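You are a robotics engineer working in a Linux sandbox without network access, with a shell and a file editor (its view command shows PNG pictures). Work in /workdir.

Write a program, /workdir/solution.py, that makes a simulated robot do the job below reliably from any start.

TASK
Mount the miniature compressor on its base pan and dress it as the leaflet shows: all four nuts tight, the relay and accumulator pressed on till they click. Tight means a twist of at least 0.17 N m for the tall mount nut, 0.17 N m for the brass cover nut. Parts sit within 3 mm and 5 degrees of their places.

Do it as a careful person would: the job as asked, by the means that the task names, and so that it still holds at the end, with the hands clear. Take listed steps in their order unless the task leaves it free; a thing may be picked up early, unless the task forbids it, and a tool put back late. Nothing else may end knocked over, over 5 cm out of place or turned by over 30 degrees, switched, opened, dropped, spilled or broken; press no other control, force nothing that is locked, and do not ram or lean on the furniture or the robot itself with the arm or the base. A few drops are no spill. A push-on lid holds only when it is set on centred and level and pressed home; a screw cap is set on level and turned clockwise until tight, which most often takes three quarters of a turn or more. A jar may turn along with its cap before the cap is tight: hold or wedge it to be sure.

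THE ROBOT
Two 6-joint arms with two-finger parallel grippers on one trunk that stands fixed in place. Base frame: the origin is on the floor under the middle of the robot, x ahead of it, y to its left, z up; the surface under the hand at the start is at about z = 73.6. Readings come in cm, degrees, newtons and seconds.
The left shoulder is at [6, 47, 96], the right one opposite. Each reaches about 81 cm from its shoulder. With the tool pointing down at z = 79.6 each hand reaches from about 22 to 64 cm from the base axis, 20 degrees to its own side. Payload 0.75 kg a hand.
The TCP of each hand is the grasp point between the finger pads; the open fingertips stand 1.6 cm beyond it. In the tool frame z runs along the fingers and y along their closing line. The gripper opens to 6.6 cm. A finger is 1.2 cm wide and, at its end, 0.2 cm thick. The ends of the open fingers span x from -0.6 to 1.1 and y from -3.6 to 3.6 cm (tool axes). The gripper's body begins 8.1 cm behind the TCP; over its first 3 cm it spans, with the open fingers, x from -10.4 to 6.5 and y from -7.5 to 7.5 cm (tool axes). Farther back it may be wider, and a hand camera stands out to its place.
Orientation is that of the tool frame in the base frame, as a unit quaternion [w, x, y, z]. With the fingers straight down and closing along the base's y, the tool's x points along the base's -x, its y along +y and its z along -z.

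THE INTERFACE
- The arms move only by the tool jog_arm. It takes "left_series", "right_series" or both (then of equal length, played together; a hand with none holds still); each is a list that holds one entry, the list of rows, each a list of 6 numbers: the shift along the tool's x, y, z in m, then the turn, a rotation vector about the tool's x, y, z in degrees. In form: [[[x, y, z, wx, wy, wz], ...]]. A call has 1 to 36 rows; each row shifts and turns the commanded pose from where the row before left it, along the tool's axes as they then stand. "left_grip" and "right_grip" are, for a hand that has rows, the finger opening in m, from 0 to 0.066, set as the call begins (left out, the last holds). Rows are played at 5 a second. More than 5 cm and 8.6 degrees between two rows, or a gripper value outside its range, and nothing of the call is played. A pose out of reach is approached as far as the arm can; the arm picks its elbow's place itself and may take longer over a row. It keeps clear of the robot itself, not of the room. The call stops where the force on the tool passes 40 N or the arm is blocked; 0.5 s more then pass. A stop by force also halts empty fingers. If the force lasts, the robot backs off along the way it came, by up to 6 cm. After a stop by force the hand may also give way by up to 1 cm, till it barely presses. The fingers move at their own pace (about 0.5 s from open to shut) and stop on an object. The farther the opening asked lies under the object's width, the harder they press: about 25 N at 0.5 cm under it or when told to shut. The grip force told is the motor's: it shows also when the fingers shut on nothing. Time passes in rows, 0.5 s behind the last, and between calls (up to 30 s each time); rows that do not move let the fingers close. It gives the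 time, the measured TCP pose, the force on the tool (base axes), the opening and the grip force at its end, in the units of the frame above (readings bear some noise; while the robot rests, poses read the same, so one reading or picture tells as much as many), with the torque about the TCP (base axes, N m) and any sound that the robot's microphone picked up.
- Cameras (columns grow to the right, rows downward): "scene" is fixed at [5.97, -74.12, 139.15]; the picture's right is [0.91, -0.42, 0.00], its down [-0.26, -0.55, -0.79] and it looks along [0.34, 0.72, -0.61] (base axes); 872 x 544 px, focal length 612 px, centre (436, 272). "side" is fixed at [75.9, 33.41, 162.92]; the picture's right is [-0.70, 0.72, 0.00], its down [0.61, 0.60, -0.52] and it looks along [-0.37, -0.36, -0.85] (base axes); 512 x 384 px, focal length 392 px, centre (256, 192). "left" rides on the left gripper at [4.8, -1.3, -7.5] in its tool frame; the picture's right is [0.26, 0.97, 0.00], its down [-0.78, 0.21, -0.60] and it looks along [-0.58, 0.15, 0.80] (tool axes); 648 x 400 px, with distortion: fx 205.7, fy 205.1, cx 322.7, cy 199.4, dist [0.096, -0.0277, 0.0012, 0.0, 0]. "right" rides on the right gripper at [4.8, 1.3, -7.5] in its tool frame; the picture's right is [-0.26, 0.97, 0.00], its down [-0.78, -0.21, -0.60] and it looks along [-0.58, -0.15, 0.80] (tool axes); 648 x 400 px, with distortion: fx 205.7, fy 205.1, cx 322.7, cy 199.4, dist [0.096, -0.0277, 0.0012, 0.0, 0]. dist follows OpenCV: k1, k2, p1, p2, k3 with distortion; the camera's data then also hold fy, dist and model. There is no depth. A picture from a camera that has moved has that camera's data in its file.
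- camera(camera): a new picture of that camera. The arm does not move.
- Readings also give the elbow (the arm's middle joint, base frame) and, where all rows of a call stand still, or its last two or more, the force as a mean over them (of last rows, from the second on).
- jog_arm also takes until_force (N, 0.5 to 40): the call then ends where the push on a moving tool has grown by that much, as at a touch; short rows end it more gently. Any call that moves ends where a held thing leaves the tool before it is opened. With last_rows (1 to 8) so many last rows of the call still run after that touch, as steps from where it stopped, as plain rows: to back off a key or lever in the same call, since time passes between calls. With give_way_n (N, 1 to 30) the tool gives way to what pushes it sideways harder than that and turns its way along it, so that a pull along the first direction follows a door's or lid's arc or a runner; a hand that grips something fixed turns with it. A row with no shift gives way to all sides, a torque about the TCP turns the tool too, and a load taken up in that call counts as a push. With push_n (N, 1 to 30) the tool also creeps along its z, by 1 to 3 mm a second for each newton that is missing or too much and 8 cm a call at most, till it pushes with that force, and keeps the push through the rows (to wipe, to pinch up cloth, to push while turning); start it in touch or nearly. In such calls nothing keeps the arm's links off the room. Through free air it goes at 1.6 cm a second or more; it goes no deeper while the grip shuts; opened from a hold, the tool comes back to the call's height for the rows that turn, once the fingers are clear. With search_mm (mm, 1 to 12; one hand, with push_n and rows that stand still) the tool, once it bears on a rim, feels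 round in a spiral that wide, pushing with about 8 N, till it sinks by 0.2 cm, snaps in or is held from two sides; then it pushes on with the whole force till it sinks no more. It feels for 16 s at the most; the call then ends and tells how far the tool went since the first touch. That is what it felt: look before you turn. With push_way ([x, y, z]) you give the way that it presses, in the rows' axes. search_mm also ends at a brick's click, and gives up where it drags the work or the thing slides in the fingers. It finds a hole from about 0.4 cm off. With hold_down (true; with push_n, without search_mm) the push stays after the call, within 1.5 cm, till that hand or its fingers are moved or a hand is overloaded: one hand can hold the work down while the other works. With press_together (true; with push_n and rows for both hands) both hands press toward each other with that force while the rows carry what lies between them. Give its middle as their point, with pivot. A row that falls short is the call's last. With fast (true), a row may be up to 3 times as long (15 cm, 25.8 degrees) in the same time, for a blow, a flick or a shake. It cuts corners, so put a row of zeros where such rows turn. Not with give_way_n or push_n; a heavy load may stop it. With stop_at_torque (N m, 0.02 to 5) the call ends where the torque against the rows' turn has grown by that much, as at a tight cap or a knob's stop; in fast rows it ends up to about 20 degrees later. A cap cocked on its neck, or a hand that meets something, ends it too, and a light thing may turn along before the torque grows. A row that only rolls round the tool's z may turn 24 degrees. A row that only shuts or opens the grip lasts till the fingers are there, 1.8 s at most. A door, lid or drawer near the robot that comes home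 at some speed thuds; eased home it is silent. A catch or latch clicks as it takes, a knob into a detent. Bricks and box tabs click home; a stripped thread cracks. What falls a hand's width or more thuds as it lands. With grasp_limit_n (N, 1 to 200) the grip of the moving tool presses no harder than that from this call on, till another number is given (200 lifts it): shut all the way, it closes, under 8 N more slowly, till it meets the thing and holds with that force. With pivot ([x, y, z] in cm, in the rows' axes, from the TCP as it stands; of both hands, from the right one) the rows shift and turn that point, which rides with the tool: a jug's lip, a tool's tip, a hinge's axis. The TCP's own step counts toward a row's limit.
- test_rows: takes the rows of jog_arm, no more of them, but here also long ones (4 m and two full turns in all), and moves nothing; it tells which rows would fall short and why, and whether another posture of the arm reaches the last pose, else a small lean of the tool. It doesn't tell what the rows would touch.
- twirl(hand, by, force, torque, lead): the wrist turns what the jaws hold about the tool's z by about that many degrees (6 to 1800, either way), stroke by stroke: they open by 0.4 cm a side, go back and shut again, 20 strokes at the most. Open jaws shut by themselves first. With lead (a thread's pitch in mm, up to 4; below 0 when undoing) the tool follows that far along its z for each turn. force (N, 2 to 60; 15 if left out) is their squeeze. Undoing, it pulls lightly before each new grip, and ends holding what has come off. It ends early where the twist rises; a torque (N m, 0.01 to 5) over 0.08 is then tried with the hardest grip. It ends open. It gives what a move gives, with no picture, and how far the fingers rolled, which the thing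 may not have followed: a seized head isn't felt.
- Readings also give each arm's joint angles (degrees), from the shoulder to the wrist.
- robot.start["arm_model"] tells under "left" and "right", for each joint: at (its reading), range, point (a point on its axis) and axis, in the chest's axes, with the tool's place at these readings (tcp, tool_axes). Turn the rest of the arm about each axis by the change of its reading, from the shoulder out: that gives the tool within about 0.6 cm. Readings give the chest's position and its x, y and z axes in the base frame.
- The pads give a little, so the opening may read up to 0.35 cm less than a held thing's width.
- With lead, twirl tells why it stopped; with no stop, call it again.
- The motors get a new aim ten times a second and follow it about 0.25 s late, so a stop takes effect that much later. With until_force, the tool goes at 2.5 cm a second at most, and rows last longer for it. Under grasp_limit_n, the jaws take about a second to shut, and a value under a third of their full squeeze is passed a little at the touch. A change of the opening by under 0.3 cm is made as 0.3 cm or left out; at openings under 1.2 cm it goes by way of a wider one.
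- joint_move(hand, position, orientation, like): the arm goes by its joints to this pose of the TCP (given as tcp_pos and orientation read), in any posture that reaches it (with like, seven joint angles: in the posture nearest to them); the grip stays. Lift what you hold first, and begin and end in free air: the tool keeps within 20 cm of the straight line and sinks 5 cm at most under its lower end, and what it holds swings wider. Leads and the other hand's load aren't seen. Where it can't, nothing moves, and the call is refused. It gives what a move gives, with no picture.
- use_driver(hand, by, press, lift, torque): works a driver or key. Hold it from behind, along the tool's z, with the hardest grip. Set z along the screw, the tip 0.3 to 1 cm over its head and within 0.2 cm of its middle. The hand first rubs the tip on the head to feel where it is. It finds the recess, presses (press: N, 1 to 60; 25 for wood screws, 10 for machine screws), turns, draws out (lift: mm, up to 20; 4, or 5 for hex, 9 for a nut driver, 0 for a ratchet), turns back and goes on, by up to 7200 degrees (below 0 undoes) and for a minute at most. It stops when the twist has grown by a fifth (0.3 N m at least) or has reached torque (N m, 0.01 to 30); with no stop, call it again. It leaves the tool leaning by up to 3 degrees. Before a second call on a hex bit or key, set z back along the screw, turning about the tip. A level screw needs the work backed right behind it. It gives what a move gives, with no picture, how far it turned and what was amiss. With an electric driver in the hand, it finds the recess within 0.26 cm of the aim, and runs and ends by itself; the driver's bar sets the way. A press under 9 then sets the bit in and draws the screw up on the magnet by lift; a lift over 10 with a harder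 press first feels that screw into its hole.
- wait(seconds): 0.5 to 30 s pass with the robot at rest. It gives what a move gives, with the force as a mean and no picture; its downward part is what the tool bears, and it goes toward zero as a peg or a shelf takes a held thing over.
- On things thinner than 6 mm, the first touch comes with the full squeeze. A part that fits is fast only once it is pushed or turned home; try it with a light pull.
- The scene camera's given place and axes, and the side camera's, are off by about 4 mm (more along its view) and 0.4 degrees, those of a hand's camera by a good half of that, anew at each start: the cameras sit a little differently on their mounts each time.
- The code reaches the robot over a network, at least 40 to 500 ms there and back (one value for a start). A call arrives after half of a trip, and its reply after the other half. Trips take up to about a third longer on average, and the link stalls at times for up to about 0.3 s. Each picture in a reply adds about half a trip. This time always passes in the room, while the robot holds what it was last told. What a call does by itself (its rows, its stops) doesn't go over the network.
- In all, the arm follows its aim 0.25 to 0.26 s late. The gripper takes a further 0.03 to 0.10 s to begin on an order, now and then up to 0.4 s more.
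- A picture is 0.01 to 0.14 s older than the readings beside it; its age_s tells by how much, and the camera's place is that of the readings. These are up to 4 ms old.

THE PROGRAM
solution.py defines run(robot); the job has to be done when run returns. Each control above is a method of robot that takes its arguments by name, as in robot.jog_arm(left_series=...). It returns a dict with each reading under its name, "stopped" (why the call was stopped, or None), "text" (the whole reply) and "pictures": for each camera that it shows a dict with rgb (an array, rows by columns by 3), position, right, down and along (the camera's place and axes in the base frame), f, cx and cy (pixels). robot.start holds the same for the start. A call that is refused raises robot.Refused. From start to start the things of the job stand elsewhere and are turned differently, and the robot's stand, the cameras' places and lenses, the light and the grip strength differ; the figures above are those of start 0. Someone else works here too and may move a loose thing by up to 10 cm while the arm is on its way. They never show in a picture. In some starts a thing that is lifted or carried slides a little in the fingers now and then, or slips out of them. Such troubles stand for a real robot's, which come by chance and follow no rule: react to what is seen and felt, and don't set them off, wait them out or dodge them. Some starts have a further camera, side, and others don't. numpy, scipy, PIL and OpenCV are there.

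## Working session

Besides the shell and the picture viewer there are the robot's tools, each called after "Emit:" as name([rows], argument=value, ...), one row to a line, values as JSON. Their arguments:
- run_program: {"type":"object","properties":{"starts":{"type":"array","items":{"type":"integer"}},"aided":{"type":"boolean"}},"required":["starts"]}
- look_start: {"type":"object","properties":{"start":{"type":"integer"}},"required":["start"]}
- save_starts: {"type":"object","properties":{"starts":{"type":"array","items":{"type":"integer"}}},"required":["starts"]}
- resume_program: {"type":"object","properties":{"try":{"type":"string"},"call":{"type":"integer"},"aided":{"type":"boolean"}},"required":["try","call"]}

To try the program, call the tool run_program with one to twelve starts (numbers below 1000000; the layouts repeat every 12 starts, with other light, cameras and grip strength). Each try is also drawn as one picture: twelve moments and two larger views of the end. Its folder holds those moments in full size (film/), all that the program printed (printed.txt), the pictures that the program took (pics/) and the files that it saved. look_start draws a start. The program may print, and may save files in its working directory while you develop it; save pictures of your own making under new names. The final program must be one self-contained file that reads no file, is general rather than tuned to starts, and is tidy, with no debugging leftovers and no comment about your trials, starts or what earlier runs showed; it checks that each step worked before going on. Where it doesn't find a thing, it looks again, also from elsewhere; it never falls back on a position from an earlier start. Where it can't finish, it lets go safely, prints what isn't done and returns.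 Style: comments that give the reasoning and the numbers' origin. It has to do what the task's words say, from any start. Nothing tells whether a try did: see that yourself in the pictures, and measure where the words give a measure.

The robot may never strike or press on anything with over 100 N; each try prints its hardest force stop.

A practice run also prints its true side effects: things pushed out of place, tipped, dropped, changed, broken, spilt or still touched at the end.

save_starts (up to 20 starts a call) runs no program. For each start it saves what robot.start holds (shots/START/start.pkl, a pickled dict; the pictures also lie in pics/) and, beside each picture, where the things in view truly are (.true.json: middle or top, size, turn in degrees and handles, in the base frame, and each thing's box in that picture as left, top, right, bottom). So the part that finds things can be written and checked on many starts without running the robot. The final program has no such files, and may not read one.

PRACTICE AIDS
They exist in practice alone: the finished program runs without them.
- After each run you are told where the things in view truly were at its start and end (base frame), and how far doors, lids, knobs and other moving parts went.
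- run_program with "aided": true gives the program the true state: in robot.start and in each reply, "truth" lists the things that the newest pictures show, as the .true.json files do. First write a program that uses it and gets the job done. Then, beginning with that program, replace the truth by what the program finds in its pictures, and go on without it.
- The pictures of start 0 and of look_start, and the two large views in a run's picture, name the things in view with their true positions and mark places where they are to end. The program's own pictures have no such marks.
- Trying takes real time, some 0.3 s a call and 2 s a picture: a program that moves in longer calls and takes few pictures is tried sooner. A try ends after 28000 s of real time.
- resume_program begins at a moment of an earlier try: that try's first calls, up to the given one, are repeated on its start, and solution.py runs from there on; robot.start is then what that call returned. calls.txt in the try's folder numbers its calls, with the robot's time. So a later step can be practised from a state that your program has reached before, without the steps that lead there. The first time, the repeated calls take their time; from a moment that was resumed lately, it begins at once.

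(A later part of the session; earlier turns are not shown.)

```bash
cd /workdir; cat dev/main.py dev/devlib.py; cat sm lg lq; ./mk; df -h . | tail -1; du -sh runs; free -m
```

```text
TRIES=3
def run(robot):
    global LOG; LOG=open('log.txt','w')
    import traceback
    if RESUME: job=restore('/workdir/runs/'+RESUME,robot)
    else: job=Job(Logged(robot)); job.next=0
    todo=[('explore',),('bring_pan_near',)]+[('mount',s) for s in STEPS]
    try:
        while job.next<min(UPTO,len(todo)):
            t=todo[job.next]
            if job.next not in SKIP: job.attempt(getattr(job,t[0]),*t[1:])
            job.next+=1
            checkpoint(job,str(job.next))
        print('DONE',job.robot.n,job.robot.last['clock'],time.process_time())
    except Trouble as t: print('GAVE UP',job.next,t); log('GAVE UP',t)
    except Exception: print(traceback.format_exc()[-600:]); log(traceback.format_exc()); return
    job.attempt(job.withdraw)
import pickle, time, os, sys
np.set_printoptions(suppress=True, precision=2, linewidth=200)
def dump_views(views, name='views.pkl', **extra):
    out = []
    for v in views:
        out.append(dict(hand=v.arm.hand, told=v.told, opening=v.opening, png=cv2.imencode('.png', v.rgb)[1], focal=v.focal, centre=v.centre, dist=v.dist, mount=v.arm.mount, errors=v.arm.errors))
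    pickle.dump(dict(views=out, **extra), open(name, 'wb'))
def load_views(name):
    D = pickle.load(open(name, 'rb')); arms = {}; views = []
    for d in D['views']:
        h = d['hand']
        if h not in arms:
            a = arms[h] = Arm.__new__(Arm); a.hand = h; a.chain = Chain(h, [6, -47 * MIRROR[h], 96]); a.mount = d['mount']; a.set_errors(d['errors'])
        arms[h].opening = d['opening']
        views.append(View(arms[h], dict(rgb=cv2.imdecode(d['png'], 1), f=d['focal'][0], fy=d['focal'][1], cx=d['centre'][0] + .5, cy=d['centre'][1] + .5, dist=d['dist']), d['told']))
    return [arms[h] for h in HANDS if h in arms], views, D
LOG = None
def log(*a):
    s = ' '.join(f'{x:.2f}' if isinstance(x, (float, np.floating)) else str(x) for x in a)
    if LOG: LOG.write(s + '\n'); LOG.flush()
    else: print(s)
def overlay(fit, size=240, radius=None, centre=None, raw=False):
    ims=[]
    c = fit.T[:3,3] if centre is None else apply(fit.T, centre)
    radius = radius or 1.3*np.linalg.norm(np.vstack([s.corners for s in fit.shape.solids]), axis=1).max()
    for s in fit.sights:
        v=s.view; d=c-v.eye; z=unit(d); x=unit(np.cross(z,UP+[1e-3,0,0])); y=np.cross(z,x)
        a=np.linspace(-radius,radius,size); X,Y=np.meshgrid(a,a)
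        im=cv2.remap(v.rgb,v.project(c+X[...,None]*x+Y[...,None]*y).astype(np.float32),None,cv2.INTER_CUBIC)[...,::-1]
        im=(255*(im/255.)**0.75).astype(np.uint8).copy()
        o=Outline(s,fit.shape,fit.T)
        if o.count and not raw:
            g,cl=o.nearest_edges(0.02); r=o.points-v.eye; r=r/(r@z)[:,None]*norm(d)
            for p,ok in zip(r,(cl>0.3)&(abs(g)<0.02+0.7*o.pixel)):
                cv2.circle(im,(int((p@x/radius+1)/2*(size-1)*16),int((p@y/radius+1)/2*(size-1)*16)),14,(0,255,0) if ok else (255,0,255),-1,cv2.LINE_AA,4)
        ims.append(im)
    return ims
class Logged:
    """Wraps the robot: counts and logs calls."""
    def __init__(self, robot, n=0): self._r=robot; self.start=robot.start; self.Refused=robot.Refused; self.n=n; self.last=robot.start
    def __getstate__(self): return dict(n=self.n)
    def __setstate__(self, s): self.n=s['n']
    def __getattr__(self, name):
        if name.startswith('_'): raise AttributeError(name)
        def call(**kw):
            try: r=getattr(self._r,name)(**kw)
            except self._r.Refused as e: log('   REFUSED',name,str(e)[:300]); raise
            self.n+=1
            if name!='camera':
                self.last=r
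                hs=[kw['hand']] if 'hand' in kw else [h for h in HANDS if h+'_series' in kw]
                extra=[l for l in r['text'].split('\n') if l and not l.startswith(('left_','right_','clock','chest'))]
                for h in hs: log('     #',self.n,name,h[0],len(kw.get(h+'_series',[[]])[0]),{k:v for k,v in kw.items() if k not in(h+'_series','hand','position','orientation','like')} or '',r['clock'],r[h+'_tcp_pos'],'F',r[h+'_force'],'w',r[h+'_gripper_width'],r[h+'_grip_force'],r['stopped'] or '',' | '.join(extra)[:400])
            return r
        return call
SNAPS=[0]
def snap(fit):
    SNAPS[0]+=1; os.makedirs('snap',exist_ok=True)
    big=fit.shape is COMPRESSOR.shape
    ims=overlay(fit,360 if big or fit.shape is PAN else 200,10 if big else None,[0,0,4] if big else None)
    if ims: cv2.imwrite(f'snap/{SNAPS[0]:03d}.jpg',np.hstack(ims[:4]))
    return f'snap{SNAPS[0]}'
class _P(pickle.Pickler):
    def persistent_id(self,o):
        if isinstance(o,type) and globals().get(o.__name__) is o: return o.__name__
        if type(o) is Kind: return next(k for k,v in globals().items() if v is o)
        if type(o) is Shape: return next((k if v is o else k+'.shape' for k,v in globals().items() if v is o or (type(v) is Kind and v.shape is o)),None)
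class _U(pickle.Unpickler):
    def persistent_load(self,k): return eval(k)
def checkpoint(job,name):
    _P(open(f'ck_{job.robot.n}.pkl','wb')).dump(job); log('CHECKPOINT',name,job.robot.n,'cpu',time.process_time())
def restore(path,robot=None):
    job=_U(open(path,'rb')).load()
    if robot: job.robot.__init__(robot,job.robot.n)
    return job
TNAMES={'tall nut':'mount nut','rubber mount':'rubber mount','red bush':'bush','relay':'relay','brass nut':'brass','protector':'protector','cover':'terminal','compressor':'miniature','accumulator':'accum','base pan':'base pan'}
def truth(J,kind,p):
    t=[t for t in getattr(J.robot,'last',{}).get('truth',[]) if TNAMES[kind.name] in t['name']]
    if not t: return ''
    t=min(t,key=lambda t:norm(np.array(t['centre'])-p)); return f"TRUE {t['handles'][0] if 'handles' in t else t['centre']} y{t['yaw']:.0f} t{t['tilt']}"
KEEP=True
def keep(J,part,views):
    if KEEP:
        import io
        b=io.BytesIO(); _P(b).dump((J.room,part)); os.makedirs('close',exist_ok=True); dump_views(views,f'close/{SNAPS[0]:03d}.pkl',room=b.getvalue(),truth=J.robot.last.get('truth'))
    return ''
#!/bin/bash
# sm RUN: troubles per start
for d in /workdir/runs/$1_start*; do echo "== $(basename $d) $(grep -c MOUNTED $d/log.txt) mounted, $(grep -c WATCHDOG $d/log.txt) wd, $(grep -c '^LEG' $d/log.txt) legs"; /workdir/lg $(basename $d) | awk '/^# /{n=$2} /TROUBLE|trouble over|REFUSED|stuck|confirm|Error/{print n, $0} /^# .*(passed its limit|blocked|thud|crack|out of reach)/{print}' | cut -c1-${W:-200}; done
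#!/bin/bash
# lg RUN [from] [to]: the log without clutter
sed -e 's/[a-z]* joints allow[^]]*\]//' -e 's/^     #/#/' -e 's/jog_arm/j/' -e 's/\(\.[0-9][0-9][0-9]\)[0-9]*/\1/g' -e 's/  */ /g' /workdir/runs/$1/log.txt | awk -v a=${2:-0} -v b=${3:-99999} '/^# /{n=$2} n>=a&&n<=b'
#!/bin/bash
# lq RUN from to : log without plain moves
/workdir/lg "$@" | grep -v "^# .* j . [0-9]* [0-9.]* \[.*[0-9] *$" | grep -v "^# .*_grip': 0.066} .*[0-9] *$" | grep -v "^# .* j . 4 {'[a-z]*_grip': [0-9.]*} .*[0-9] *$" | grep -v WATCHDOG | grep -v "^# .*joint_move.*[0-9] *$" | cut -c1-${W:-190}
/dev/vda        252G  4.0G   78G   5% /
2.5G	runs
               total        used        free      shared  buff/cache   available
Mem:            3984         396        3462          13         364        3588
Swap:              0           0           0
```

Emit:
run_program(starts=[12,13,14,15,16,17,18,19,20,21,22,23], aided=true)

```text
start 12: the program ran to its end; ended at 3588 s after 1738 calls; force stops 0; side effects: none; picture: runs/032_start12/film.png
truly, at the start (base frame, cm): miniature compressor middle [51.0, -28.6, 80.7], turned -88.0 degrees; black rubber mount middle [30.2, 25.6, 75.8], turned -34.0 degrees; red rubber bush middle [43.9, 14.4, 75.7], turned 11.0 degrees; black rubber mount middle [58.2, 29.5, 75.8], turned -3.0 degrees; red rubber bush middle [49.7, 14.7, 75.7], turned 34.0 degrees; black rubber mount middle [52.4, 26.2, 75.8], turned -98.0 degrees; red rubber bush middle [30.9, 3.9, 75.7], turned -71.0 degrees; overload protector middle [42.5, -41.7, 74.8], turned -10.0 degrees; round terminal cover middle [32.5, -15.8, 76.4], turned -72.0 degrees; tall mount nut middle [36.7, 18.5, 76.2], turned -179.0 degrees; tall mount nut middle [41.9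, 33.1, 75.3], turned 16.0 degrees; tall mount nut middle [60.8, 22.0, 75.2], turned -89.0 degrees; suction accumulator middle [34.0, -39.7, 76.5], turned 59.0 degrees; blue start relay middle [58.1, 14.9, 75.9], turned -127.0 degrees; brass cover nut middle [29.5, -26.8, 75.1], turned 106.0 degrees; beige kit board middle [45.0, -4.2, 75.1], turned -88.0 degrees
truly, at the end (base frame, cm): miniature compressor middle [44.0, -8.7, 83.7], turned -95.0 degrees; black rubber mount middle [39.6, -2.2, 77.0], turned -167.0 degrees; red rubber bush middle [39.6, -2.2, 79.0], turned -12.0 degrees; black rubber mount middle [38.7, -14.6, 77.0], turned 10.0 degrees; red rubber bush middle [38.7, -14.5, 79.0], turned 97.0 degrees; black rubber mount middle [49.9, -9.2, 77.0], turned -154.0 degrees; red rubber bush middle [49.8, -9.2, 79.0], turned -168.0 degrees; overload protector middle [42.5, -10.0, 86.9], turned 94.0 degrees; round terminal cover middle [42.7, -8.5, 87.2], turned -74.0 degrees; tall mount nut middle [49.9, -9.2, 81.1], turned -162.0 degrees; tall mount nut middle [38.6, -14.6, 81.1], turned 96.0 degrees; tall mount nut middle [39.5, -2.2, 81.1], turned -88.0 degrees; suction accumulator middle [37.5, -8.2, 84.4], turned 120.0 degrees; blue start relay middle [42.8, -7.1, 86.8], turned -152.0 degrees; brass cover nut middle [42.7, -8.6, 89.5], turned -143.0 degrees; folded work shirt middle [49.6, -61.5, 76.9], turned -87.0 degrees
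DONE 1736 3578.1 94.92863908

start 13: the program ran to its end; ended at 3166 s after 1448 calls; force stops 13, the hardest at 43 N; side effects: none; picture: runs/032_start13/film.png
truly, at the start (base frame, cm): miniature compressor middle [66.5, -24.5, 81.1], turned -79.0 degrees; black rubber mount middle [56.8, 25.2, 76.2], turned -173.0 degrees; red rubber bush middle [39.7, 26.7, 76.1], turned 148.0 degrees; black rubber mount middle [57.5, 16.5, 76.2], turned 96.0 degrees; red rubber bush middle [48.1, 33.0, 76.1], turned -131.0 degrees; black rubber mount middle [63.8, 18.4, 76.2], turned -166.0 degrees; red rubber bush middle [65.3, 24.5, 76.1], turned 41.0 degrees; overload protector middle [43.1, -25.0, 75.4], turned 82.0 degrees; round terminal cover middle [50.4, -35.8, 76.8], turned 159.0 degrees; tall mount nut middle [53.4, 35.7, 75.7], turned -14.0 degrees; tall mount nut middle [64.1, 32.9, 76.6], turned -28.0 degrees; tall mount nut middle [49.4, 20.8, 76.6], turned 90.0 degrees; suction accumulator middle [44.8, -7.0, 76.9], turned 0.0 degrees; blue start relay middle [36.8, 16.2, 75.5], turned 117.0 degrees; brass cover nut middle [41.8, -15.6, 75.2], turned -165.0 degrees; base pan middle [60.3, 0.8, 78.2], turned -79.0 degrees
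truly, at the end (base frame, cm): miniature compressor middle [51.1, -7.7, 84.1], turned -80.0 degrees; black rubber mount middle [47.2, -14.8, 77.4], turned -157.0 degrees; red rubber bush middle [39.6, 26.7, 76.1], turned 148.0 degrees; black rubber mount middle [56.8, -6.8, 77.4], turned 83.0 degrees; red rubber bush middle [48.0, 33.0, 76.1], turned -131.0 degrees; black rubber mount middle [45.2, -2.4, 77.4], turned 145.0 degrees; red rubber bush middle [65.2, 24.5, 76.1], turned 41.0 degrees; overload protector middle [43.1, -25.0, 75.4], turned 82.0 degrees; round terminal cover middle [50.4, -35.8, 76.8], turned 159.0 degrees; tall mount nut middle [53.4, 35.7, 75.7], turned -14.0 degrees; tall mount nut middle [64.0, 33.0, 76.6], turned -28.0 degrees; tall mount nut middle [49.3, 20.8, 76.6], turned 90.0 degrees; suction accumulator middle [43.0, 22.0, 76.9], turned -124.0 degrees; blue start relay middle [36.8, 16.2, 75.5], turned 117.0 degrees; brass cover nut middle [49.4, -27.3, 76.1], turned 180.0 degrees; short return bend middle [61.8, 54.2, 77.1], turned -79.0 degrees
GAVE UP 6 the pan could not be drawn into reach

start 14: the program ran to its end; ended at 3658 s after 1825 calls; force stops 0; side effects: none; picture: runs/032_start14/film.png
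truly, at the start (base frame, cm): miniature compressor middle [60.1, -33.5, 80.8], turned 107.0 degrees; black rubber mount middle [36.3, 8.8, 75.5], turned 174.0 degrees; red rubber bush middle [36.6, 25.6, 75.8], turned -62.0 degrees; black rubber mount middle [58.8, 18.5, 75.9], turned -67.0 degrees; red rubber bush middle [50.3, 20.4, 75.8], turned 87.0 degrees; black rubber mount middle [47.7, 12.0, 75.9], turned 124.0 degrees; red rubber bush middle [43.4, 9.2, 75.8], turned 20.0 degrees; overload protector middle [38.9, -32.0, 75.1], turned -85.0 degrees; round terminal cover middle [47.5, -37.5, 76.5], turned 97.0 degrees; tall mount nut middle [65.1, 30.5, 75.4], turned 3.0 degrees; tall mount nut middle [52.7, 12.2, 76.3], turned -56.0 degrees; tall mount nut middle [59.7, 10.8, 76.3], turned 105.0 degrees; suction accumulator middle [45.0, -31.4, 76.6], turned 88.0 degrees; blue start relay middle [45.0, 32.9, 75.1], turned -18.0 degrees; brass cover nut middle [45.6, -19.9, 75.8], turned 38.0 degrees; beige kit board middle [54.1, -8.1, 75.2], turned -83.0 degrees
truly, at the end (base frame, cm): miniature compressor middle [47.1, -14.5, 83.8], turned -85.0 degrees; black rubber mount middle [53.1, -14.0, 77.1], turned -159.0 degrees; red rubber bush middle [42.9, -21.2, 79.1], turned -58.0 degrees; black rubber mount middle [42.9, -21.3, 77.1], turned -175.0 degrees; red rubber bush middle [41.7, -8.9, 79.1], turned -25.0 degrees; black rubber mount middle [41.7, -8.8, 77.1], turned 6.0 degrees; red rubber bush middle [53.1, -14.0, 79.1], turned -150.0 degrees; overload protector middle [46.0, -16.1, 86.8], turned -17.0 degrees; round terminal cover middle [65.8, -17.3, 76.5], turned -154.0 degrees; tall mount nut middle [42.9, -21.2, 81.2], turned 63.0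 degrees; tall mount nut middle [53.1, -14.0, 81.2], turned 45.0 degrees; tall mount nut middle [41.7, -8.8, 81.2], turned -124.0 degrees; suction accumulator middle [40.7, -15.1, 84.5], turned 62.0 degrees; blue start relay middle [38.2, 23.1, 76.0], turned -93.0 degrees; brass cover nut middle [53.4, -41.6, 75.8], turned 9.0 degrees; short return bend middle [62.3, 54.6, 76.8], turned -83.0 degrees
GAVE UP 14 the relay does not get nearer to its place

start 15: the program ran to its end; ended at 3343 s after 1634 calls; force stops 0; side effects: none; picture: runs/032_start15/film.png
truly, at the start (base frame, cm): miniature compressor middle [69.2, -36.8, 80.5], turned -81.0 degrees; black rubber mount middle [39.2, 6.7, 75.5], turned 12.0 degrees; red rubber bush middle [64.9, 20.8, 75.0], turned -120.0 degrees; black rubber mount middle [64.3, 28.8, 75.1], turned 26.0 degrees; red rubber bush middle [56.4, 29.8, 74.9], turned 6.0 degrees; black rubber mount middle [50.5, 23.6, 75.5], turned -147.0 degrees; red rubber bush middle [50.0, 15.8, 75.4], turned -161.0 degrees; overload protector middle [55.9, -43.2, 75.6], turned 159.0 degrees; round terminal cover middle [38.6, -22.2, 75.9], turned 119.0 degrees; tall mount nut middle [36.3, 11.6, 75.9], turned 79.0 degrees; tall mount nut middle [38.5, 25.8, 75.9], turned -38.0 degrees; tall mount nut middle [43.2, 14.0, 75.9], turned 173.0 degrees; suction accumulator middle [42.7, -50.6, 75.3], turned -86.0 degrees; blue start relay middle [33.1, 23.1, 74.8], turned -38.0 degrees; brass cover nut middle [38.1, -29.0, 74.5], turned -77.0 degrees; beige kit board middle [52.7, -8.3, 74.9], turned -84.0 degrees
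truly, at the end (base frame, cm): miniature compressor middle [46.3, -12.9, 83.5], turned -86.0 degrees; black rubber mount middle [52.2, -12.5, 76.7], turned -6.0 degrees; red rubber bush middle [40.9, -7.1, 78.7], turned 103.0 degrees; black rubber mount middle [41.8, -19.5, 76.7], turned -157.0 degrees; red rubber bush middle [41.8, -19.6, 78.7], turned -169.0 degrees; black rubber mount middle [41.0, -7.1, 76.7], turned 80.0 degrees; red rubber bush middle [52.2, -12.5, 78.7], turned 152.0 degrees; overload protector middle [45.2, -14.4, 86.4], turned -111.0 degrees; round terminal cover middle [45.0, -13.0, 86.9], turned 170.0 degrees; tall mount nut middle [52.2, -12.5, 80.8], turned 165.0 degrees; tall mount nut middle [41.9, -19.6, 80.8], turned 44.0 degrees; tall mount nut middle [40.9, -7.1, 80.8], turned -81.0 degrees; suction accumulator middle [39.9, -13.4, 84.2], turned -52.0 degrees; blue start relay middle [44.9, -11.5, 86.5], turned -58.0 degrees; brass cover nut middle [45.0, -13.0, 89.2], turned 92.0 degrees; short return bend middle [61.2, 54.3, 76.5], turned -84.0 degrees
DONE 1632 3332.6 93.0550246

start 16: the program ran to its end; ended at 2906 s after 1437 calls; force stops 0; side effects: none; picture: runs/032_start16/film.png
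truly, at the start (base frame, cm): miniature compressor middle [46.7, -39.8, 80.7], turned -103.0 degrees; black rubber mount middle [35.5, 2.9, 75.4], turned 4.0 degrees; red rubber bush middle [38.8, 11.8, 75.7], turned 148.0 degrees; black rubber mount middle [58.1, 2.1, 75.8], turned -6.0 degrees; red rubber bush middle [44.4, 21.7, 75.7], turned -146.0 degrees; black rubber mount middle [58.3, 18.2, 75.8], turned -54.0 degrees; red rubber bush middle [62.4, 6.8, 75.7], turned -81.0 degrees; overload protector middle [33.0, -34.7, 75.9], turned -167.0 degrees; round terminal cover middle [25.2, -37.5, 76.0], turned -169.0 degrees; tall mount nut middle [51.1, 10.4, 76.2], turned -115.0 degrees; tall mount nut middle [64.4, 17.6, 76.2], turned -81.0 degrees; tall mount nut middle [39.2, -4.5, 76.2], turned 156.0 degrees; suction accumulator middle [28.5, -22.9, 76.0], turned 165.0 degrees; blue start relay middle [42.6, 16.9, 75.9], turned -129.0 degrees; brass cover nut middle [37.2, -36.1, 75.7], turned 166.0 degrees; base pan middle [51.4, -14.2, 77.7], turned -103.0 degrees
truly, at the end (base frame, cm): miniature compressor middle [51.0, -15.7, 83.7], turned -104.0 degrees; black rubber mount middle [56.7, -17.3, 77.0], turned -135.0 degrees; red rubber bush middle [47.8, -8.5, 79.0], turned 66.0 degrees; black rubber mount middle [47.8, -8.5, 77.0], turned -31.0 degrees; red rubber bush middle [44.7, -20.6, 79.0], turned -171.0 degrees; black rubber mount middle [44.8, -20.6, 77.0], turned -105.0 degrees; red rubber bush middle [56.8, -17.3, 79.0], turned -148.0 degrees; overload protector middle [49.4, -16.8, 86.7], turned -122.0 degrees; round terminal cover middle [49.7, -15.3, 87.2], turned 158.0 degrees; tall mount nut middle [47.9, -8.5, 81.1], turned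 21.0 degrees; tall mount nut middle [44.8, -20.6, 81.1], turned 31.0 degrees; tall mount nut middle [56.8, -17.3, 81.1], turned -111.0 degrees; suction accumulator middle [44.7, -14.1, 84.4], turned 124.0 degrees; blue start relay middle [50.1, -13.9, 86.7], turned -145.0 degrees; brass cover nut middle [49.7, -15.4, 89.5], turned -126.0 degrees; folded work shirt middle [36.7, -71.3, 76.9], turned -102.0 degrees
DONE 1435 2896.9 71.303531981

start 17: the program crashed; ended at 171 s after 67 calls; force stops 0; side effects: terminal cover is still touched; picture: runs/032_start17/film.png
truly, at the start (base frame, cm): miniature compressor middle [64.3, -24.2, 80.2], turned -79.0 degrees; black rubber mount middle [37.0, 32.8, 75.0], turned -130.0 degrees; red rubber bush middle [55.6, 36.6, 74.7], turned -99.0 degrees; black rubber mount middle [58.9, 20.2, 75.2], turned 125.0 degrees; red rubber bush middle [43.8, 29.0, 75.1], turned 154.0 degrees; black rubber mount middle [47.2, 35.6, 74.8], turned -65.0 degrees; red rubber bush middle [43.6, 11.9, 75.1], turned -89.0 degrees; overload protector middle [52.1, -19.0, 75.3], turned -135.0 degrees; round terminal cover middle [46.1, -12.9, 75.8], turned -82.0 degrees; tall mount nut middle [44.4, 22.7, 75.6], turned -106.0 degrees; tall mount nut middle [59.1, 31.3, 75.6], turned -172.0 degrees; tall mount nut middle [34.4, 26.2, 75.6], turned 155.0 degrees; suction accumulator middle [50.4, -38.1, 75.9], turned 84.0 degrees; blue start relay middle [37.4, 10.3, 75.4], turned 153.0 degrees; brass cover nut middle [38.1, -1.5, 74.6], turned 99.0 degrees
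truly, at the end (base frame, cm): miniature compressor middle [64.3, -24.2, 80.2], turned -79.0 degrees; black rubber mount middle [37.0, 32.8, 75.0], turned -130.0 degrees; red rubber bush middle [55.6, 36.6, 74.7], turned -99.0 degrees; black rubber mount middle [58.9, 20.2, 75.2], turned 125.0 degrees; red rubber bush middle [43.8, 29.0, 75.1], turned 154.0 degrees; black rubber mount middle [47.2, 35.6, 74.8], turned -65.0 degrees; red rubber bush middle [43.6, 11.9, 75.1], turned -89.0 degrees; overload protector middle [52.1, -19.0, 75.3], turned -135.0 degrees; round terminal cover middle [46.3, -12.7, 77.9], turned -82.0 degrees; tall mount nut middle [44.4, 22.7, 75.6], turned -106.0 degrees; tall mount nut middle [59.1, 31.3, 75.6], turned -172.0 degrees; tall mount nut middle [34.4, 26.2, 75.6], turned 155.0 degrees; suction accumulator middle [50.4, -38.1, 75.9], turned 84.0 degrees; blue start relay middle [37.4, 10.3, 75.4], turned 153.0 degrees; brass cover nut middle [38.1, -1.5, 74.6], turned 99.0 degrees; beige kit board middle [54.4, -1.2, 74.6], turned -79.0 degrees
GAVE UP 1 no free way for the right hand
Traceback (most recent call last):
  File "solution.py", line 2342, in attempt
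    self.empty_hand(arm)
    ~~~~~~~~~~~~~~~^^^^^
  File "solution.py", line 1845, in empty_hand
    return self.set_down(arm, stop)
           ~~~~~~~~~~~~~^^^^^^^^^^^
  File "solution.py", line 1735, in set_down
    self.travel(arm, shifted(tool, 2.0 * UP))
    ~~~~~~~~~~~^^^^^^^^^^^^^^^^^^^^^^^^^^^^^^
  File "solution.py", line 1508, in travel
    self.go(arm, self.way_to(arm, np.clip(arm.joints_for(T, strict=False), JOINT_LOW - 4, JOINT_HIGH + 3)))
                 ~~~~~~~~~~~^^^^^^^^^^^^^^^^^^^^^^^^^^^^^^^^^^^^^^^^^^^^^^^^^^^^^^^^^^^^^^^^^^^^^^^^^^^^^^
  File "solution.py", line 1493, in way_to
    raise Trouble("no free way for the %s hand" % arm.hand)
<run_path>.Trouble: no free way for the right hand

The above exception was the direct cause of the following exception:

Traceback (most recent call last):
  File "solution.py", line 2476, in run
    job.attempt(job.withdraw)
    ~~~~~~~~~~~^^^^^^^^^^^^^^
  File "solution.py", line 2350, in attempt
    raise Trouble(trouble) from trouble
<run_path>.Trouble: no free way for the right hand

start 18: the program ran to its end; ended at 1461 s after 692 calls; force stops 0; side effects: none; picture: runs/032_start18/film.png
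truly, at the start (base frame, cm): miniature compressor middle [49.3, -35.7, 80.1], turned -94.0 degrees; black rubber mount middle [32.8, 26.3, 74.8], turned -141.0 degrees; red rubber bush middle [48.6, 26.6, 74.5], turned 175.0 degrees; black rubber mount middle [32.3, 20.5, 74.7], turned 32.0 degrees; red rubber bush middle [38.2, 20.5, 75.1], turned 135.0 degrees; black rubber mount middle [55.9, 6.9, 75.2], turned 140.0 degrees; red rubber bush middle [54.4, 19.1, 75.1], turned 150.0 degrees; overload protector middle [45.6, -23.9, 75.3], turned -148.0 degrees; round terminal cover middle [27.9, -39.4, 75.5], turned -97.0 degrees; tall mount nut middle [64.5, 14.3, 74.6], turned 87.0 degrees; tall mount nut middle [61.7, 19.6, 75.6], turned 70.0 degrees; tall mount nut middle [34.9, 14.1, 75.6], turned 126.0 degrees; suction accumulator middle [34.3, -24.9, 75.9], turned 68.0 degrees; blue start relay middle [38.6, -3.6, 75.3], turned -3.0 degrees; brass cover nut middle [38.6, -35.3, 75.1], turned -24.0 degrees; beige kit board middle [45.9, -10.9, 74.5], turned -94.0 degrees
truly, at the end (base frame, cm): miniature compressor middle [45.7, -8.2, 83.1], turned -97.0 degrees; black rubber mount middle [40.2, -13.7, 76.4], turned -8.0 degrees; red rubber bush middle [40.2, -13.7, 78.4], turned -97.0 degrees; black rubber mount middle [41.6, -1.3, 76.4], turned 128.0 degrees; red rubber bush middle [41.6, -1.3, 78.4], turned 176.0 degrees; black rubber mount middle [51.6, -8.8, 76.4], turned 142.0 degrees; red rubber bush middle [51.6, -8.8, 78.4], turned -149.0 degrees; overload protector middle [45.6, -23.9, 75.3], turned -148.0 degrees; round terminal cover middle [27.8, -39.4, 75.5], turned -97.0 degrees; tall mount nut middle [64.5, 14.3, 74.6], turned 87.0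 degrees; tall mount nut middle [61.6, 19.6, 75.6], turned 70.0 degrees; tall mount nut middle [34.8, 14.1, 75.6], turned 126.0 degrees; suction accumulator middle [34.9, -23.5, 75.9], turned 65.0 degrees; blue start relay middle [54.0, -44.6, 75.3], turned -23.0 degrees; brass cover nut middle [38.6, -35.3, 75.1], turned -24.0 degrees; folded work shirt middle [44.4, -68.3, 76.3], turned -93.0 degrees
GAVE UP 9 the fingers cannot get at the tall nut

start 19: the program ran to its end; ended at 3266 s after 1630 calls; force stops 0; side effects: none; picture: runs/032_start19/film.png
truly, at the start (base frame, cm): miniature compressor middle [41.6, -39.4, 80.5], turned -96.0 degrees; black rubber mount middle [42.7, 4.0, 75.6], turned 0.0 degrees; red rubber bush middle [50.5, 14.3, 75.5], turned -109.0 degrees; black rubber mount middle [48.6, 23.5, 75.2], turned -47.0 degrees; red rubber bush middle [43.5, 18.9, 75.5], turned 150.0 degrees; black rubber mount middle [35.4, 6.4, 75.2], turned -133.0 degrees; red rubber bush middle [56.0, 2.6, 75.5], turned -103.0 degrees; overload protector middle [22.6, -36.1, 74.8], turned 17.0 degrees; round terminal cover middle [22.8, -44.9, 75.8], turned 163.0 degrees; tall mount nut middle [59.7, 16.0, 76.0], turned -11.0 degrees; tall mount nut middle [40.4, 13.7, 76.0], turned -144.0 degrees; tall mount nut middle [67.7, 13.4, 76.0], turned -30.0 degrees; suction accumulator middle [26.8, -16.0, 75.3], turned 177.0 degrees; blue start relay middle [47.8, 5.7, 75.7], turned 105.0 degrees; brass cover nut middle [31.4, -7.6, 74.6], turned 174.0 degrees; beige kit board middle [46.0, -14.2, 74.9], turned -104.0 degrees
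truly, at the end (base frame, cm): miniature compressor middle [50.4, -15.1, 83.5], turned -104.0 degrees; black rubber mount middle [55.9, -16.5, 76.8], turned -76.0 degrees; red rubber bush middle [47.1, -7.8, 78.7], turned 151.0 degrees; black rubber mount middle [44.0, -19.9, 76.8], turned 147.0 degrees; red rubber bush middle [44.0, -19.9, 78.7], turned 105.0 degrees; black rubber mount middle [47.0, -7.9, 76.8], turned 133.0 degrees; red rubber bush middle [56.0, -16.6, 78.7], turned 150.0 degrees; overload protector middle [48.7, -16.2, 86.8], turned -59.0 degrees; round terminal cover middle [49.2, -14.7, 86.9], turned 177.0 degrees; tall mount nut middle [47.1, -7.8, 80.8], turned 89.0 degrees; tall mount nut middle [56.0, -16.6, 80.8], turned 151.0 degrees; tall mount nut middle [44.0, -19.9, 80.8], turned 23.0 degrees; suction accumulator middle [44.1, -13.4, 84.2], turned -105.0 degrees; blue start relay middle [49.5, -13.3, 86.5], turned 90.0 degrees; brass cover nut middle [49.1, -14.7, 89.2], turned -22.0 degrees; folded work shirt middle [34.7, -70.5, 76.7], turned -103.0 degrees
DONE 1628 3256.3 95.819865898

start 20: the program ran to its end; ended at 3376 s after 1683 calls; force stops 0; side effects: none; picture: runs/032_start20/film.png
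truly, at the start (base frame, cm): miniature compressor middle [48.6, -29.1, 80.2], turned -97.0 degrees; black rubber mount middle [66.3, 30.1, 74.8], turned 42.0 degrees; red rubber bush middle [54.5, 17.0, 75.1], turned 105.0 degrees; black rubber mount middle [41.9, 21.4, 75.2], turned -113.0 degrees; red rubber bush middle [59.6, 15.3, 75.1], turned 56.0 degrees; black rubber mount middle [37.0, 28.7, 75.2], turned -89.0 degrees; red rubber bush middle [35.5, 9.8, 75.1], turned -4.0 degrees; overload protector middle [37.4, -31.0, 75.3], turned -101.0 degrees; round terminal cover middle [27.5, -33.4, 75.7], turned 18.0 degrees; tall mount nut middle [50.5, 32.9, 74.7], turned 100.0 degrees; tall mount nut middle [63.1, 21.1, 75.6], turned -174.0 degrees; tall mount nut middle [52.9, 24.2, 75.6], turned 154.0 degrees; suction accumulator middle [35.9, -1.4, 75.9], turned 64.0 degrees; blue start relay middle [32.1, 22.9, 74.5], turned -103.0 degrees; brass cover nut middle [29.4, -9.1, 74.6], turned 86.0 degrees; beige kit board middle [46.3, -4.1, 74.6], turned -97.0 degrees
truly, at the end (base frame, cm): miniature compressor middle [44.7, -9.4, 83.2], turned -98.0 degrees; black rubber mount middle [38.8, -14.8, 76.4], turned -179.0 degrees; red rubber bush middle [40.6, -2.4, 78.4], turned 81.0 degrees; black rubber mount middle [50.4, -10.2, 76.4], turned -26.0 degrees; red rubber bush middle [38.8, -14.8, 78.4], turned -4.0 degrees; black rubber mount middle [40.6, -2.6, 76.4], turned 155.0 degrees; red rubber bush middle [50.4, -10.2, 78.4], turned 84.0 degrees; overload protector middle [43.2, -10.6, 86.1], turned -45.0 degrees; round terminal cover middle [43.4, -9.2, 86.6], turned 2.0 degrees; tall mount nut middle [38.8, -14.9, 80.5], turned 90.0 degrees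; tall mount nut middle [40.6, -2.5, 80.5], turned 88.0 degrees; tall mount nut middle [50.4, -10.2, 80.5], turned 12.0 degrees; suction accumulator middle [38.2, -8.5, 83.9], turned -170.0 degrees; blue start relay middle [43.6, -7.7, 86.2], turned -176.0 degrees; brass cover nut middle [43.4, -9.2, 88.9], turned -120.0 degrees; folded work shirt middle [42.1, -61.4, 76.4], turned -96.0 degrees
DONE 1681 3366.0 92.338668335

start 21: the program ran to its end; ended at 2735 s after 1364 calls; force stops 0; side effects: none; picture: runs/032_start21/film.png
truly, at the start (base frame, cm): miniature compressor middle [50.7, -22.5, 80.0], turned 97.0 degrees; black rubber mount middle [28.0, 20.8, 75.1], turned 111.0 degrees; red rubber bush middle [30.7, 14.3, 75.0], turned 41.0 degrees; black rubber mount middle [24.0, 36.5, 74.8], turned 179.0 degrees; red rubber bush middle [47.0, 37.1, 75.0], turned 11.0 degrees; black rubber mount middle [29.5, 32.9, 75.1], turned -90.0 degrees; red rubber bush middle [44.6, 28.8, 75.0], turned -155.0 degrees; overload protector middle [39.1, -14.2, 75.2], turned -145.0 degrees; round terminal cover middle [38.5, -29.9, 75.7], turned -161.0 degrees; tall mount nut middle [51.8, 32.3, 75.5], turned 178.0 degrees; tall mount nut middle [52.6, 20.7, 75.5], turned 29.0 degrees; tall mount nut middle [49.9, 26.8, 75.5], turned 9.0 degrees; suction accumulator middle [33.0, -20.5, 75.8], turned 85.0 degrees; blue start relay middle [34.6, 18.0, 75.2], turned 139.0 degrees; brass cover nut middle [29.8, -0.6, 75.0], turned -137.0 degrees; beige kit board middle [43.2, 2.3, 74.4], turned -82.0 degrees
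truly, at the end (base frame, cm): miniature compressor middle [38.6, -4.3, 83.0], turned -83.0 degrees; black rubber mount middle [44.5, -3.6, 76.3], turned -26.0 degrees; red rubber bush middle [44.5, -3.6, 78.3], turned 126.0 degrees; black rubber mount middle [34.4, -11.0, 76.3], turned -24.0 degrees; red rubber bush middle [34.4, -11.0, 78.3], turned -83.0 degrees; black rubber mount middle [33.1, 1.3, 76.3], turned -133.0 degrees; red rubber bush middle [33.0, 1.5, 78.3], turned 134.0 degrees; overload protector middle [37.5, -5.9, 86.0], turned -103.0 degrees; round terminal cover middle [37.4, -4.4, 86.5], turned -130.0 degrees; tall mount nut middle [34.5, -11.0, 80.4], turned -76.0 degrees; tall mount nut middle [44.5, -3.6, 80.4], turned 147.0 degrees; tall mount nut middle [33.0, 1.4, 80.4], turned 101.0 degrees; suction accumulator middle [32.2, -5.1, 83.7], turned 116.0 degrees; blue start relay middle [37.2, -3.0, 86.0], turned 54.0 degrees; brass cover nut middle [37.3, -4.5, 88.8], turned 39.0 degrees; short return bend middle [50.8, 57.7, 76.0], turned -82.0 degrees
DONE 1362 2724.4 86.734444641

start 22: the program ran to its end; ended at 3118 s after 1547 calls; force stops 0; side effects: none; picture: runs/032_start22/film.png
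truly, at the start (base frame, cm): miniature compressor middle [47.7, -27.0, 79.9], turned 173.0 degrees; black rubber mount middle [34.6, 5.5, 75.0], turned -178.0 degrees; red rubber bush middle [55.4, 14.5, 74.9], turned 13.0 degrees; black rubber mount middle [35.6, 16.7, 74.6], turned 38.0 degrees; red rubber bush middle [42.2, 32.7, 74.0], turned -19.0 degrees; black rubber mount middle [49.0, 31.0, 74.6], turned 20.0 degrees; red rubber bush middle [37.6, 27.5, 74.0], turned 85.0 degrees; overload protector middle [36.6, -8.1, 75.1], turned -8.0 degrees; round terminal cover middle [28.5, -28.4, 75.6], turned 54.0 degrees; tall mount nut middle [67.4, 22.8, 75.4], turned 72.0 degrees; tall mount nut middle [63.2, 26.8, 75.4], turned 84.0 degrees; tall mount nut middle [47.8, 20.6, 75.4], turned 31.0 degrees; suction accumulator middle [33.6, -16.7, 75.7], turned 44.0 degrees; blue start relay middle [42.9, 16.0, 75.2], turned 67.0 degrees; brass cover nut middle [29.3, -7.2, 74.0], turned -143.0 degrees; base pan middle [50.9, -5.8, 77.0], turned -102.0 degrees
truly, at the end (base frame, cm): miniature compressor middle [47.3, -10.7, 82.9], turned -107.0 degrees; black rubber mount middle [53.1, -12.5, 76.2], turned 161.0 degrees; red rubber bush middle [53.0, -12.5, 78.2], turned -49.0 degrees; black rubber mount middle [44.6, -3.4, 76.2], turned -138.0 degrees; red rubber bush middle [40.9, -15.2, 78.2], turned -15.0 degrees; black rubber mount middle [40.9, -15.3, 76.2], turned -31.0 degrees; red rubber bush middle [44.6, -3.3, 78.2], turned -172.0 degrees; overload protector middle [45.7, -11.7, 86.1], turned 2.0 degrees; round terminal cover middle [46.0, -10.4, 86.4], turned 131.0 degrees; tall mount nut middle [44.6, -3.3, 80.3], turned 25.0 degrees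; tall mount nut middle [40.9, -15.2, 80.3], turned 168.0 degrees; tall mount nut middle [53.1, -12.5, 80.3], turned 78.0 degrees; suction accumulator middle [41.1, -8.8, 83.6], turned -155.0 degrees; blue start relay middle [46.5, -8.9, 86.0], turned 97.0 degrees; brass cover nut middle [46.1, -10.3, 88.7], turned 79.0 degrees; folded work shirt middle [37.6, -63.2, 76.1], turned -101.0 degrees
DONE 1545 3108.8 114.521098522

start 23: the program ran to its end; ended at 948 s after 414 calls; force stops 0; side effects: none; picture: runs/032_start23/film.png
truly, at the start (base frame, cm): miniature compressor middle [70.0, -27.9, 81.5], turned 6.0 degrees; black rubber mount middle [46.0, 15.2, 76.6], turned -9.0 degrees; red rubber bush middle [53.4, 21.9, 76.5], turned 70.0 degrees; black rubber mount middle [57.5, 37.3, 76.3], turned 27.0 degrees; red rubber bush middle [57.3, 31.5, 76.5], turned -77.0 degrees; black rubber mount middle [64.5, 39.4, 76.2], turned -153.0 degrees; red rubber bush middle [64.8, 28.9, 76.5], turned 31.0 degrees; overload protector middle [46.5, -5.9, 76.7], turned 122.0 degrees; round terminal cover middle [51.3, -33.0, 76.9], turned 29.0 degrees; tall mount nut middle [38.6, 15.0, 76.0], turned -75.0 degrees; tall mount nut middle [69.2, 35.8, 76.0], turned 102.0 degrees; tall mount nut middle [65.1, 21.5, 77.0], turned -175.0 degrees; suction accumulator middle [51.1, -21.8, 77.3], turned -45.0 degrees; blue start relay middle [56.0, 27.3, 76.7], turned 25.0 degrees; brass cover nut middle [51.2, -14.5, 76.5], turned 167.0 degrees; blue coil sensor middle [49.8, 88.1, 77.3], turned 104.0 degrees
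truly, at the end (base frame, cm): miniature compressor middle [70.0, -28.0, 81.5], turned 6.0 degrees; black rubber mount middle [41.7, 29.5, 77.1], turned 59.0 degrees; red rubber bush middle [53.3, 21.9, 76.5], turned 70.0 degrees; black rubber mount middle [57.5, 37.3, 76.2], turned 26.0 degrees; red rubber bush middle [57.2, 31.5, 76.5], turned -77.0 degrees; black rubber mount middle [64.4, 39.4, 76.2], turned -155.0 degrees; red rubber bush middle [64.7, 28.8, 76.5], turned 31.0 degrees; overload protector middle [53.3, 11.9, 76.7], turned -171.0 degrees; round terminal cover middle [51.2, -33.1, 76.9], turned 29.0 degrees; tall mount nut middle [38.6, 15.0, 76.0], turned -75.0 degrees; tall mount nut middle [69.2, 35.8, 76.0], turned 102.0 degrees; tall mount nut middle [65.0, 21.5, 77.0], turned -175.0 degrees; suction accumulator middle [46.0, 40.6, 76.3], turned -121.0 degrees; blue start relay middle [55.9, 27.2, 76.7], turned 25.0 degrees; brass cover nut middle [54.3, -27.8, 76.5], turned 153.0 degrees; short return bend middle [61.9, 55.8, 77.5], turned -76.0 degrees
GAVE UP 2 the rubber mount has turned in the fingers
```

```bash
cd /workdir; cp -r src src_032; W=170 ./sm 032
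```

```text
== 032_start12 15 mounted, 12 wd, 31 legs
503 TROUBLE the red bush is not where it was
1501  stuck [ 0.12 -0.13 0.67] [ 2. -3.5 10.9] TRUE [42.9, -7.2, 87.3] y-154 t1
1520  confirm [ 0.04 -0.12 0.29] 7.99 0.59 71.24 snap147
== 032_start13 4 mounted, 9 wd, 16 legs
274 TROUBLE the rubber mount is not where it was
# 518 j r 5 1075.60 [41.5, -11.85, 78.67] F [-1.7, -1.4, 4.3] w 0.30 27.00 stopped in row 5 (right hand): the force on the tool passed its limit at 40 N (the readings are
585 TROUBLE the right hand does not get to its grip
# 608 j r 5 1284.20 [41.65, -10.17, 78.33] F [9.0, 6.8, -2.1] w 0.30 26.70 stopped in row 5 (right hand): the force on the tool passed its limit at 42 N (the readings are
# 702 j r 5 1509.60 [42.27, -13.65, 78.32] F [0.2, -1.5, 6.5] w 0.30 26.90 stopped in row 3 (right hand): the force on the tool passed its limit at 42 N (the readings are
# 774 j r 5 1666.70 [42.25, -13.53, 78.3] F [0.8, -1.2, 5.0] w 0.30 27.10 stopped in row 4 (right hand): the force on the tool passed its limit at 41 N (the readings are 
# 840 j r 5 1819.20 [42.3, -13.58, 78.31] F [0.0, -0.3, 4.1] w 0.30 26.70 stopped in row 3 (right hand): the force on the tool passed its limit at 41 N (the readings are 
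# 910 j r 5 1974.40 [42.27, -13.54, 78.3] F [-0.9, -1.4, 4.5] w 0.30 27.40 stopped in row 3 (right hand): the force on the tool passed its limit at 40 N (the readings are
# 979 j r 5 2129.60 [42.27, -13.47, 78.3] F [-1.3, -1.7, 6.8] w 0.30 26.60 stopped in row 3 (right hand): the force on the tool passed its limit at 43 N (the readings are
1029 TROUBLE the pan could not be drawn into reach
# 1050 j r 5 2287.10 [42.29, -13.51, 78.31] F [-0.1, -1.1, 5.3] w 0.30 26.80 stopped in row 3 (right hand): the force on the tool passed its limit at 41 N (the readings a
# 1120 j r 5 2443.50 [42.29, -13.45, 78.31] F [0.3, -1.1, 7.2] w 0.30 26.80 stopped in row 3 (right hand): the force on the tool passed its limit at 42 N (the readings ar
# 1189 j r 5 2597.80 [42.27, -13.22, 78.32] F [0.1, -0.4, 5.9] w 0.30 26.90 stopped in row 3 (right hand): the force on the tool passed its limit at 41 N (the readings ar
# 1256 j r 5 2751.00 [42.29, -13.37, 78.3] F [-0.8, -1.4, 5.3] w 0.30 27.20 stopped in row 3 (right hand): the force on the tool passed its limit at 41 N (the readings ar
# 1328 j r 5 2909.20 [42.33, -13.41, 78.3] F [-1.1, -1.2, 8.0] w 0.30 27.10 stopped in row 3 (right hand): the force on the tool passed its limit at 43 N (the readings ar
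# 1398 j r 5 3058.90 [42.33, -13.29, 78.3] F [-0.9, -1.6, 5.2] w 0.30 27.00 stopped in row 3 (right hand): the force on the tool passed its limit at 42 N (the readings ar
1448 TROUBLE the pan could not be drawn into reach
== 032_start14 12 mounted, 5 wd, 51 legs
1135  stuck [0.11 0.25 1.06] [-1.2 -0.1 7.1] TRUE [40.7, -14.9, 85.5] y61 t0
1169 TROUBLE the fingers cannot get at the protector
1209  stuck [0.06 0.07 0.25] [-0.3 -0.5 7. ] TRUE [45.9, -16.1, 87.0] y-17 t1
1416 TROUBLE the relay does not get nearer to its place
1626 TROUBLE the relay does not get nearer to its place
1824 TROUBLE the relay does not get nearer to its place
== 032_start15 15 mounted, 5 wd, 35 legs
271  trouble over the seat the rubber mount does not go into its seat
272 TROUBLE the rubber mount does not go into its seat
302 TROUBLE the rubber mount is not where it was
1317  stuck [-0.03 0.03 0.93] [-3.8 -1.7 8.6] TRUE [39.9, -13.3, 84.9] y-52 t1
1416  stuck [0.06 0.1 0.45] [ 0.7 0. 11.8] TRUE [45.2, -14.4, 86.9] y-110 t0
1473  stuck [0.12 0.06 0.67] [-2.5 -1.9 7.7] TRUE [45.0, -11.4, 87.1] y-57 t0
== 032_start16 15 mounted, 7 wd, 24 legs
549  trouble over the seat the right hand was stopped on its way
549 TROUBLE the right hand was stopped on its way
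1165  stuck [0.05 0.08 0.39] [ 0.8 -0.4 10.5] TRUE [49.4, -16.7, 87.1] y-121 t0
1226  stuck [0.13 0.02 0.66] [ 0.2 -1. 9.3] TRUE [50.3, -13.9, 87.3] y-145 t0
1247  confirm [0.02 0.04 0.34] 4.30 0.47 43.02 snap133
== 032_start17 0 mounted, 0 wd, 3 legs
61 TROUBLE no free way for the right hand
63 TROUBLE no free way for the right hand
64 TROUBLE no free way for the right hand
65 TROUBLE no free way for the right hand
66 TROUBLE no free way for the right hand
67 TROUBLE no free way for the right hand
== 032_start18 7 mounted, 2 wd, 15 legs
289  trouble over the seat the rubber mount has turned in the fingers
289 TROUBLE the rubber mount has turned in the fingers
674 TROUBLE the fingers cannot get at the tall nut
682 TROUBLE the fingers cannot get at the tall nut
690 TROUBLE the fingers cannot get at the tall nut
== 032_start19 15 mounted, 7 wd, 26 legs
46 TROUBLE the kit board was not found
163  trouble over the seat the rubber mount does not go into its seat
164 TROUBLE the rubber mount does not go into its seat
839 TROUBLE the tall nut is not in the fingers
1371  stuck [ 0.23 -0.02 0.8 ] [-1.1 -0.7 7.1] TRUE [49.8, -13.2, 87.2] y90 t0
1391  confirm [0.04 0.04 0.35] 6.11 0.50 47.41 snap143
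1449  stuck [ 0.04 -0.01 1.43] [-3.6 -1.7 9.1] TRUE [49.3, -14.7, 88.0] y-94 t5
1461  stuck [0.1 0.07 1.45] [3.8 4.9 6.1] TRUE [49.3, -14.7, 88.0] y-94 t0
1476  stuck [0.03 0.02 0.37] [-8.4 -6.7 10.2] TRUE [49.2, -14.7, 87.0] y-94 t0
1480  trouble over the seat the cover does not go into its seat
1481 TROUBLE the cover does not go into its seat
== 032_start20 15 mounted, 10 wd, 35 legs
228  confirm [-0.02 -0.02 0.01] 0.10 0.75 68.85 snap21
1285  confirm [-0.08 0.07 0.23] 0.51 0.52 57.25 snap142
1348  stuck [0.04 0.04 0.3 ] [ 0.9 -0.3 5.9] TRUE [43.2, -10.6, 86.4] y-44 t0
== 032_start21 15 mounted, 5 wd, 26 legs
242 TROUBLE the rubber mount is not where it was
1059  stuck [0.02 0.02 0.87] [-3.5 -6.2 7.9] TRUE [32.2, -5.1, 84.5] y115 t0
1104 TROUBLE the fingers cannot get at the protector
1140  stuck [0.11 0.13 0.43] [ 1.4 1. 11.9] TRUE [37.5, -5.9, 86.4] y-102 t1
1182  stuck [0.03 0.2 0.72] [-2.6 6.5 7. ] TRUE [37.2, -2.8, 86.7] y55 t0
1201  confirm [-0.01 -0.08 0.24] 3.74 0.53 55.69 snap131
== 032_start22 15 mounted, 8 wd, 32 legs
420  confirm [0.05 0.05 0. ] 0.48 0.68 59.10 snap42
1218  confirm [-0.12 -0.05 0.23] 0.96 0.41 20.52 snap126
1319  stuck [0.08 0.04 0.7 ] [1.1 2.1 6.8] TRUE [46.7, -8.7, 86.6] y98 t0
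1339  confirm [-0. 0.01 0.38] 2.59 0.51 48.68 snap144
== 032_start23 0 mounted, 0 wd, 14 legs
348 TROUBLE the rubber mount has turned in the fingers
376 TROUBLE the rubber mount has turned in the fingers
404 TROUBLE the rubber mount has turned in the fingers
```

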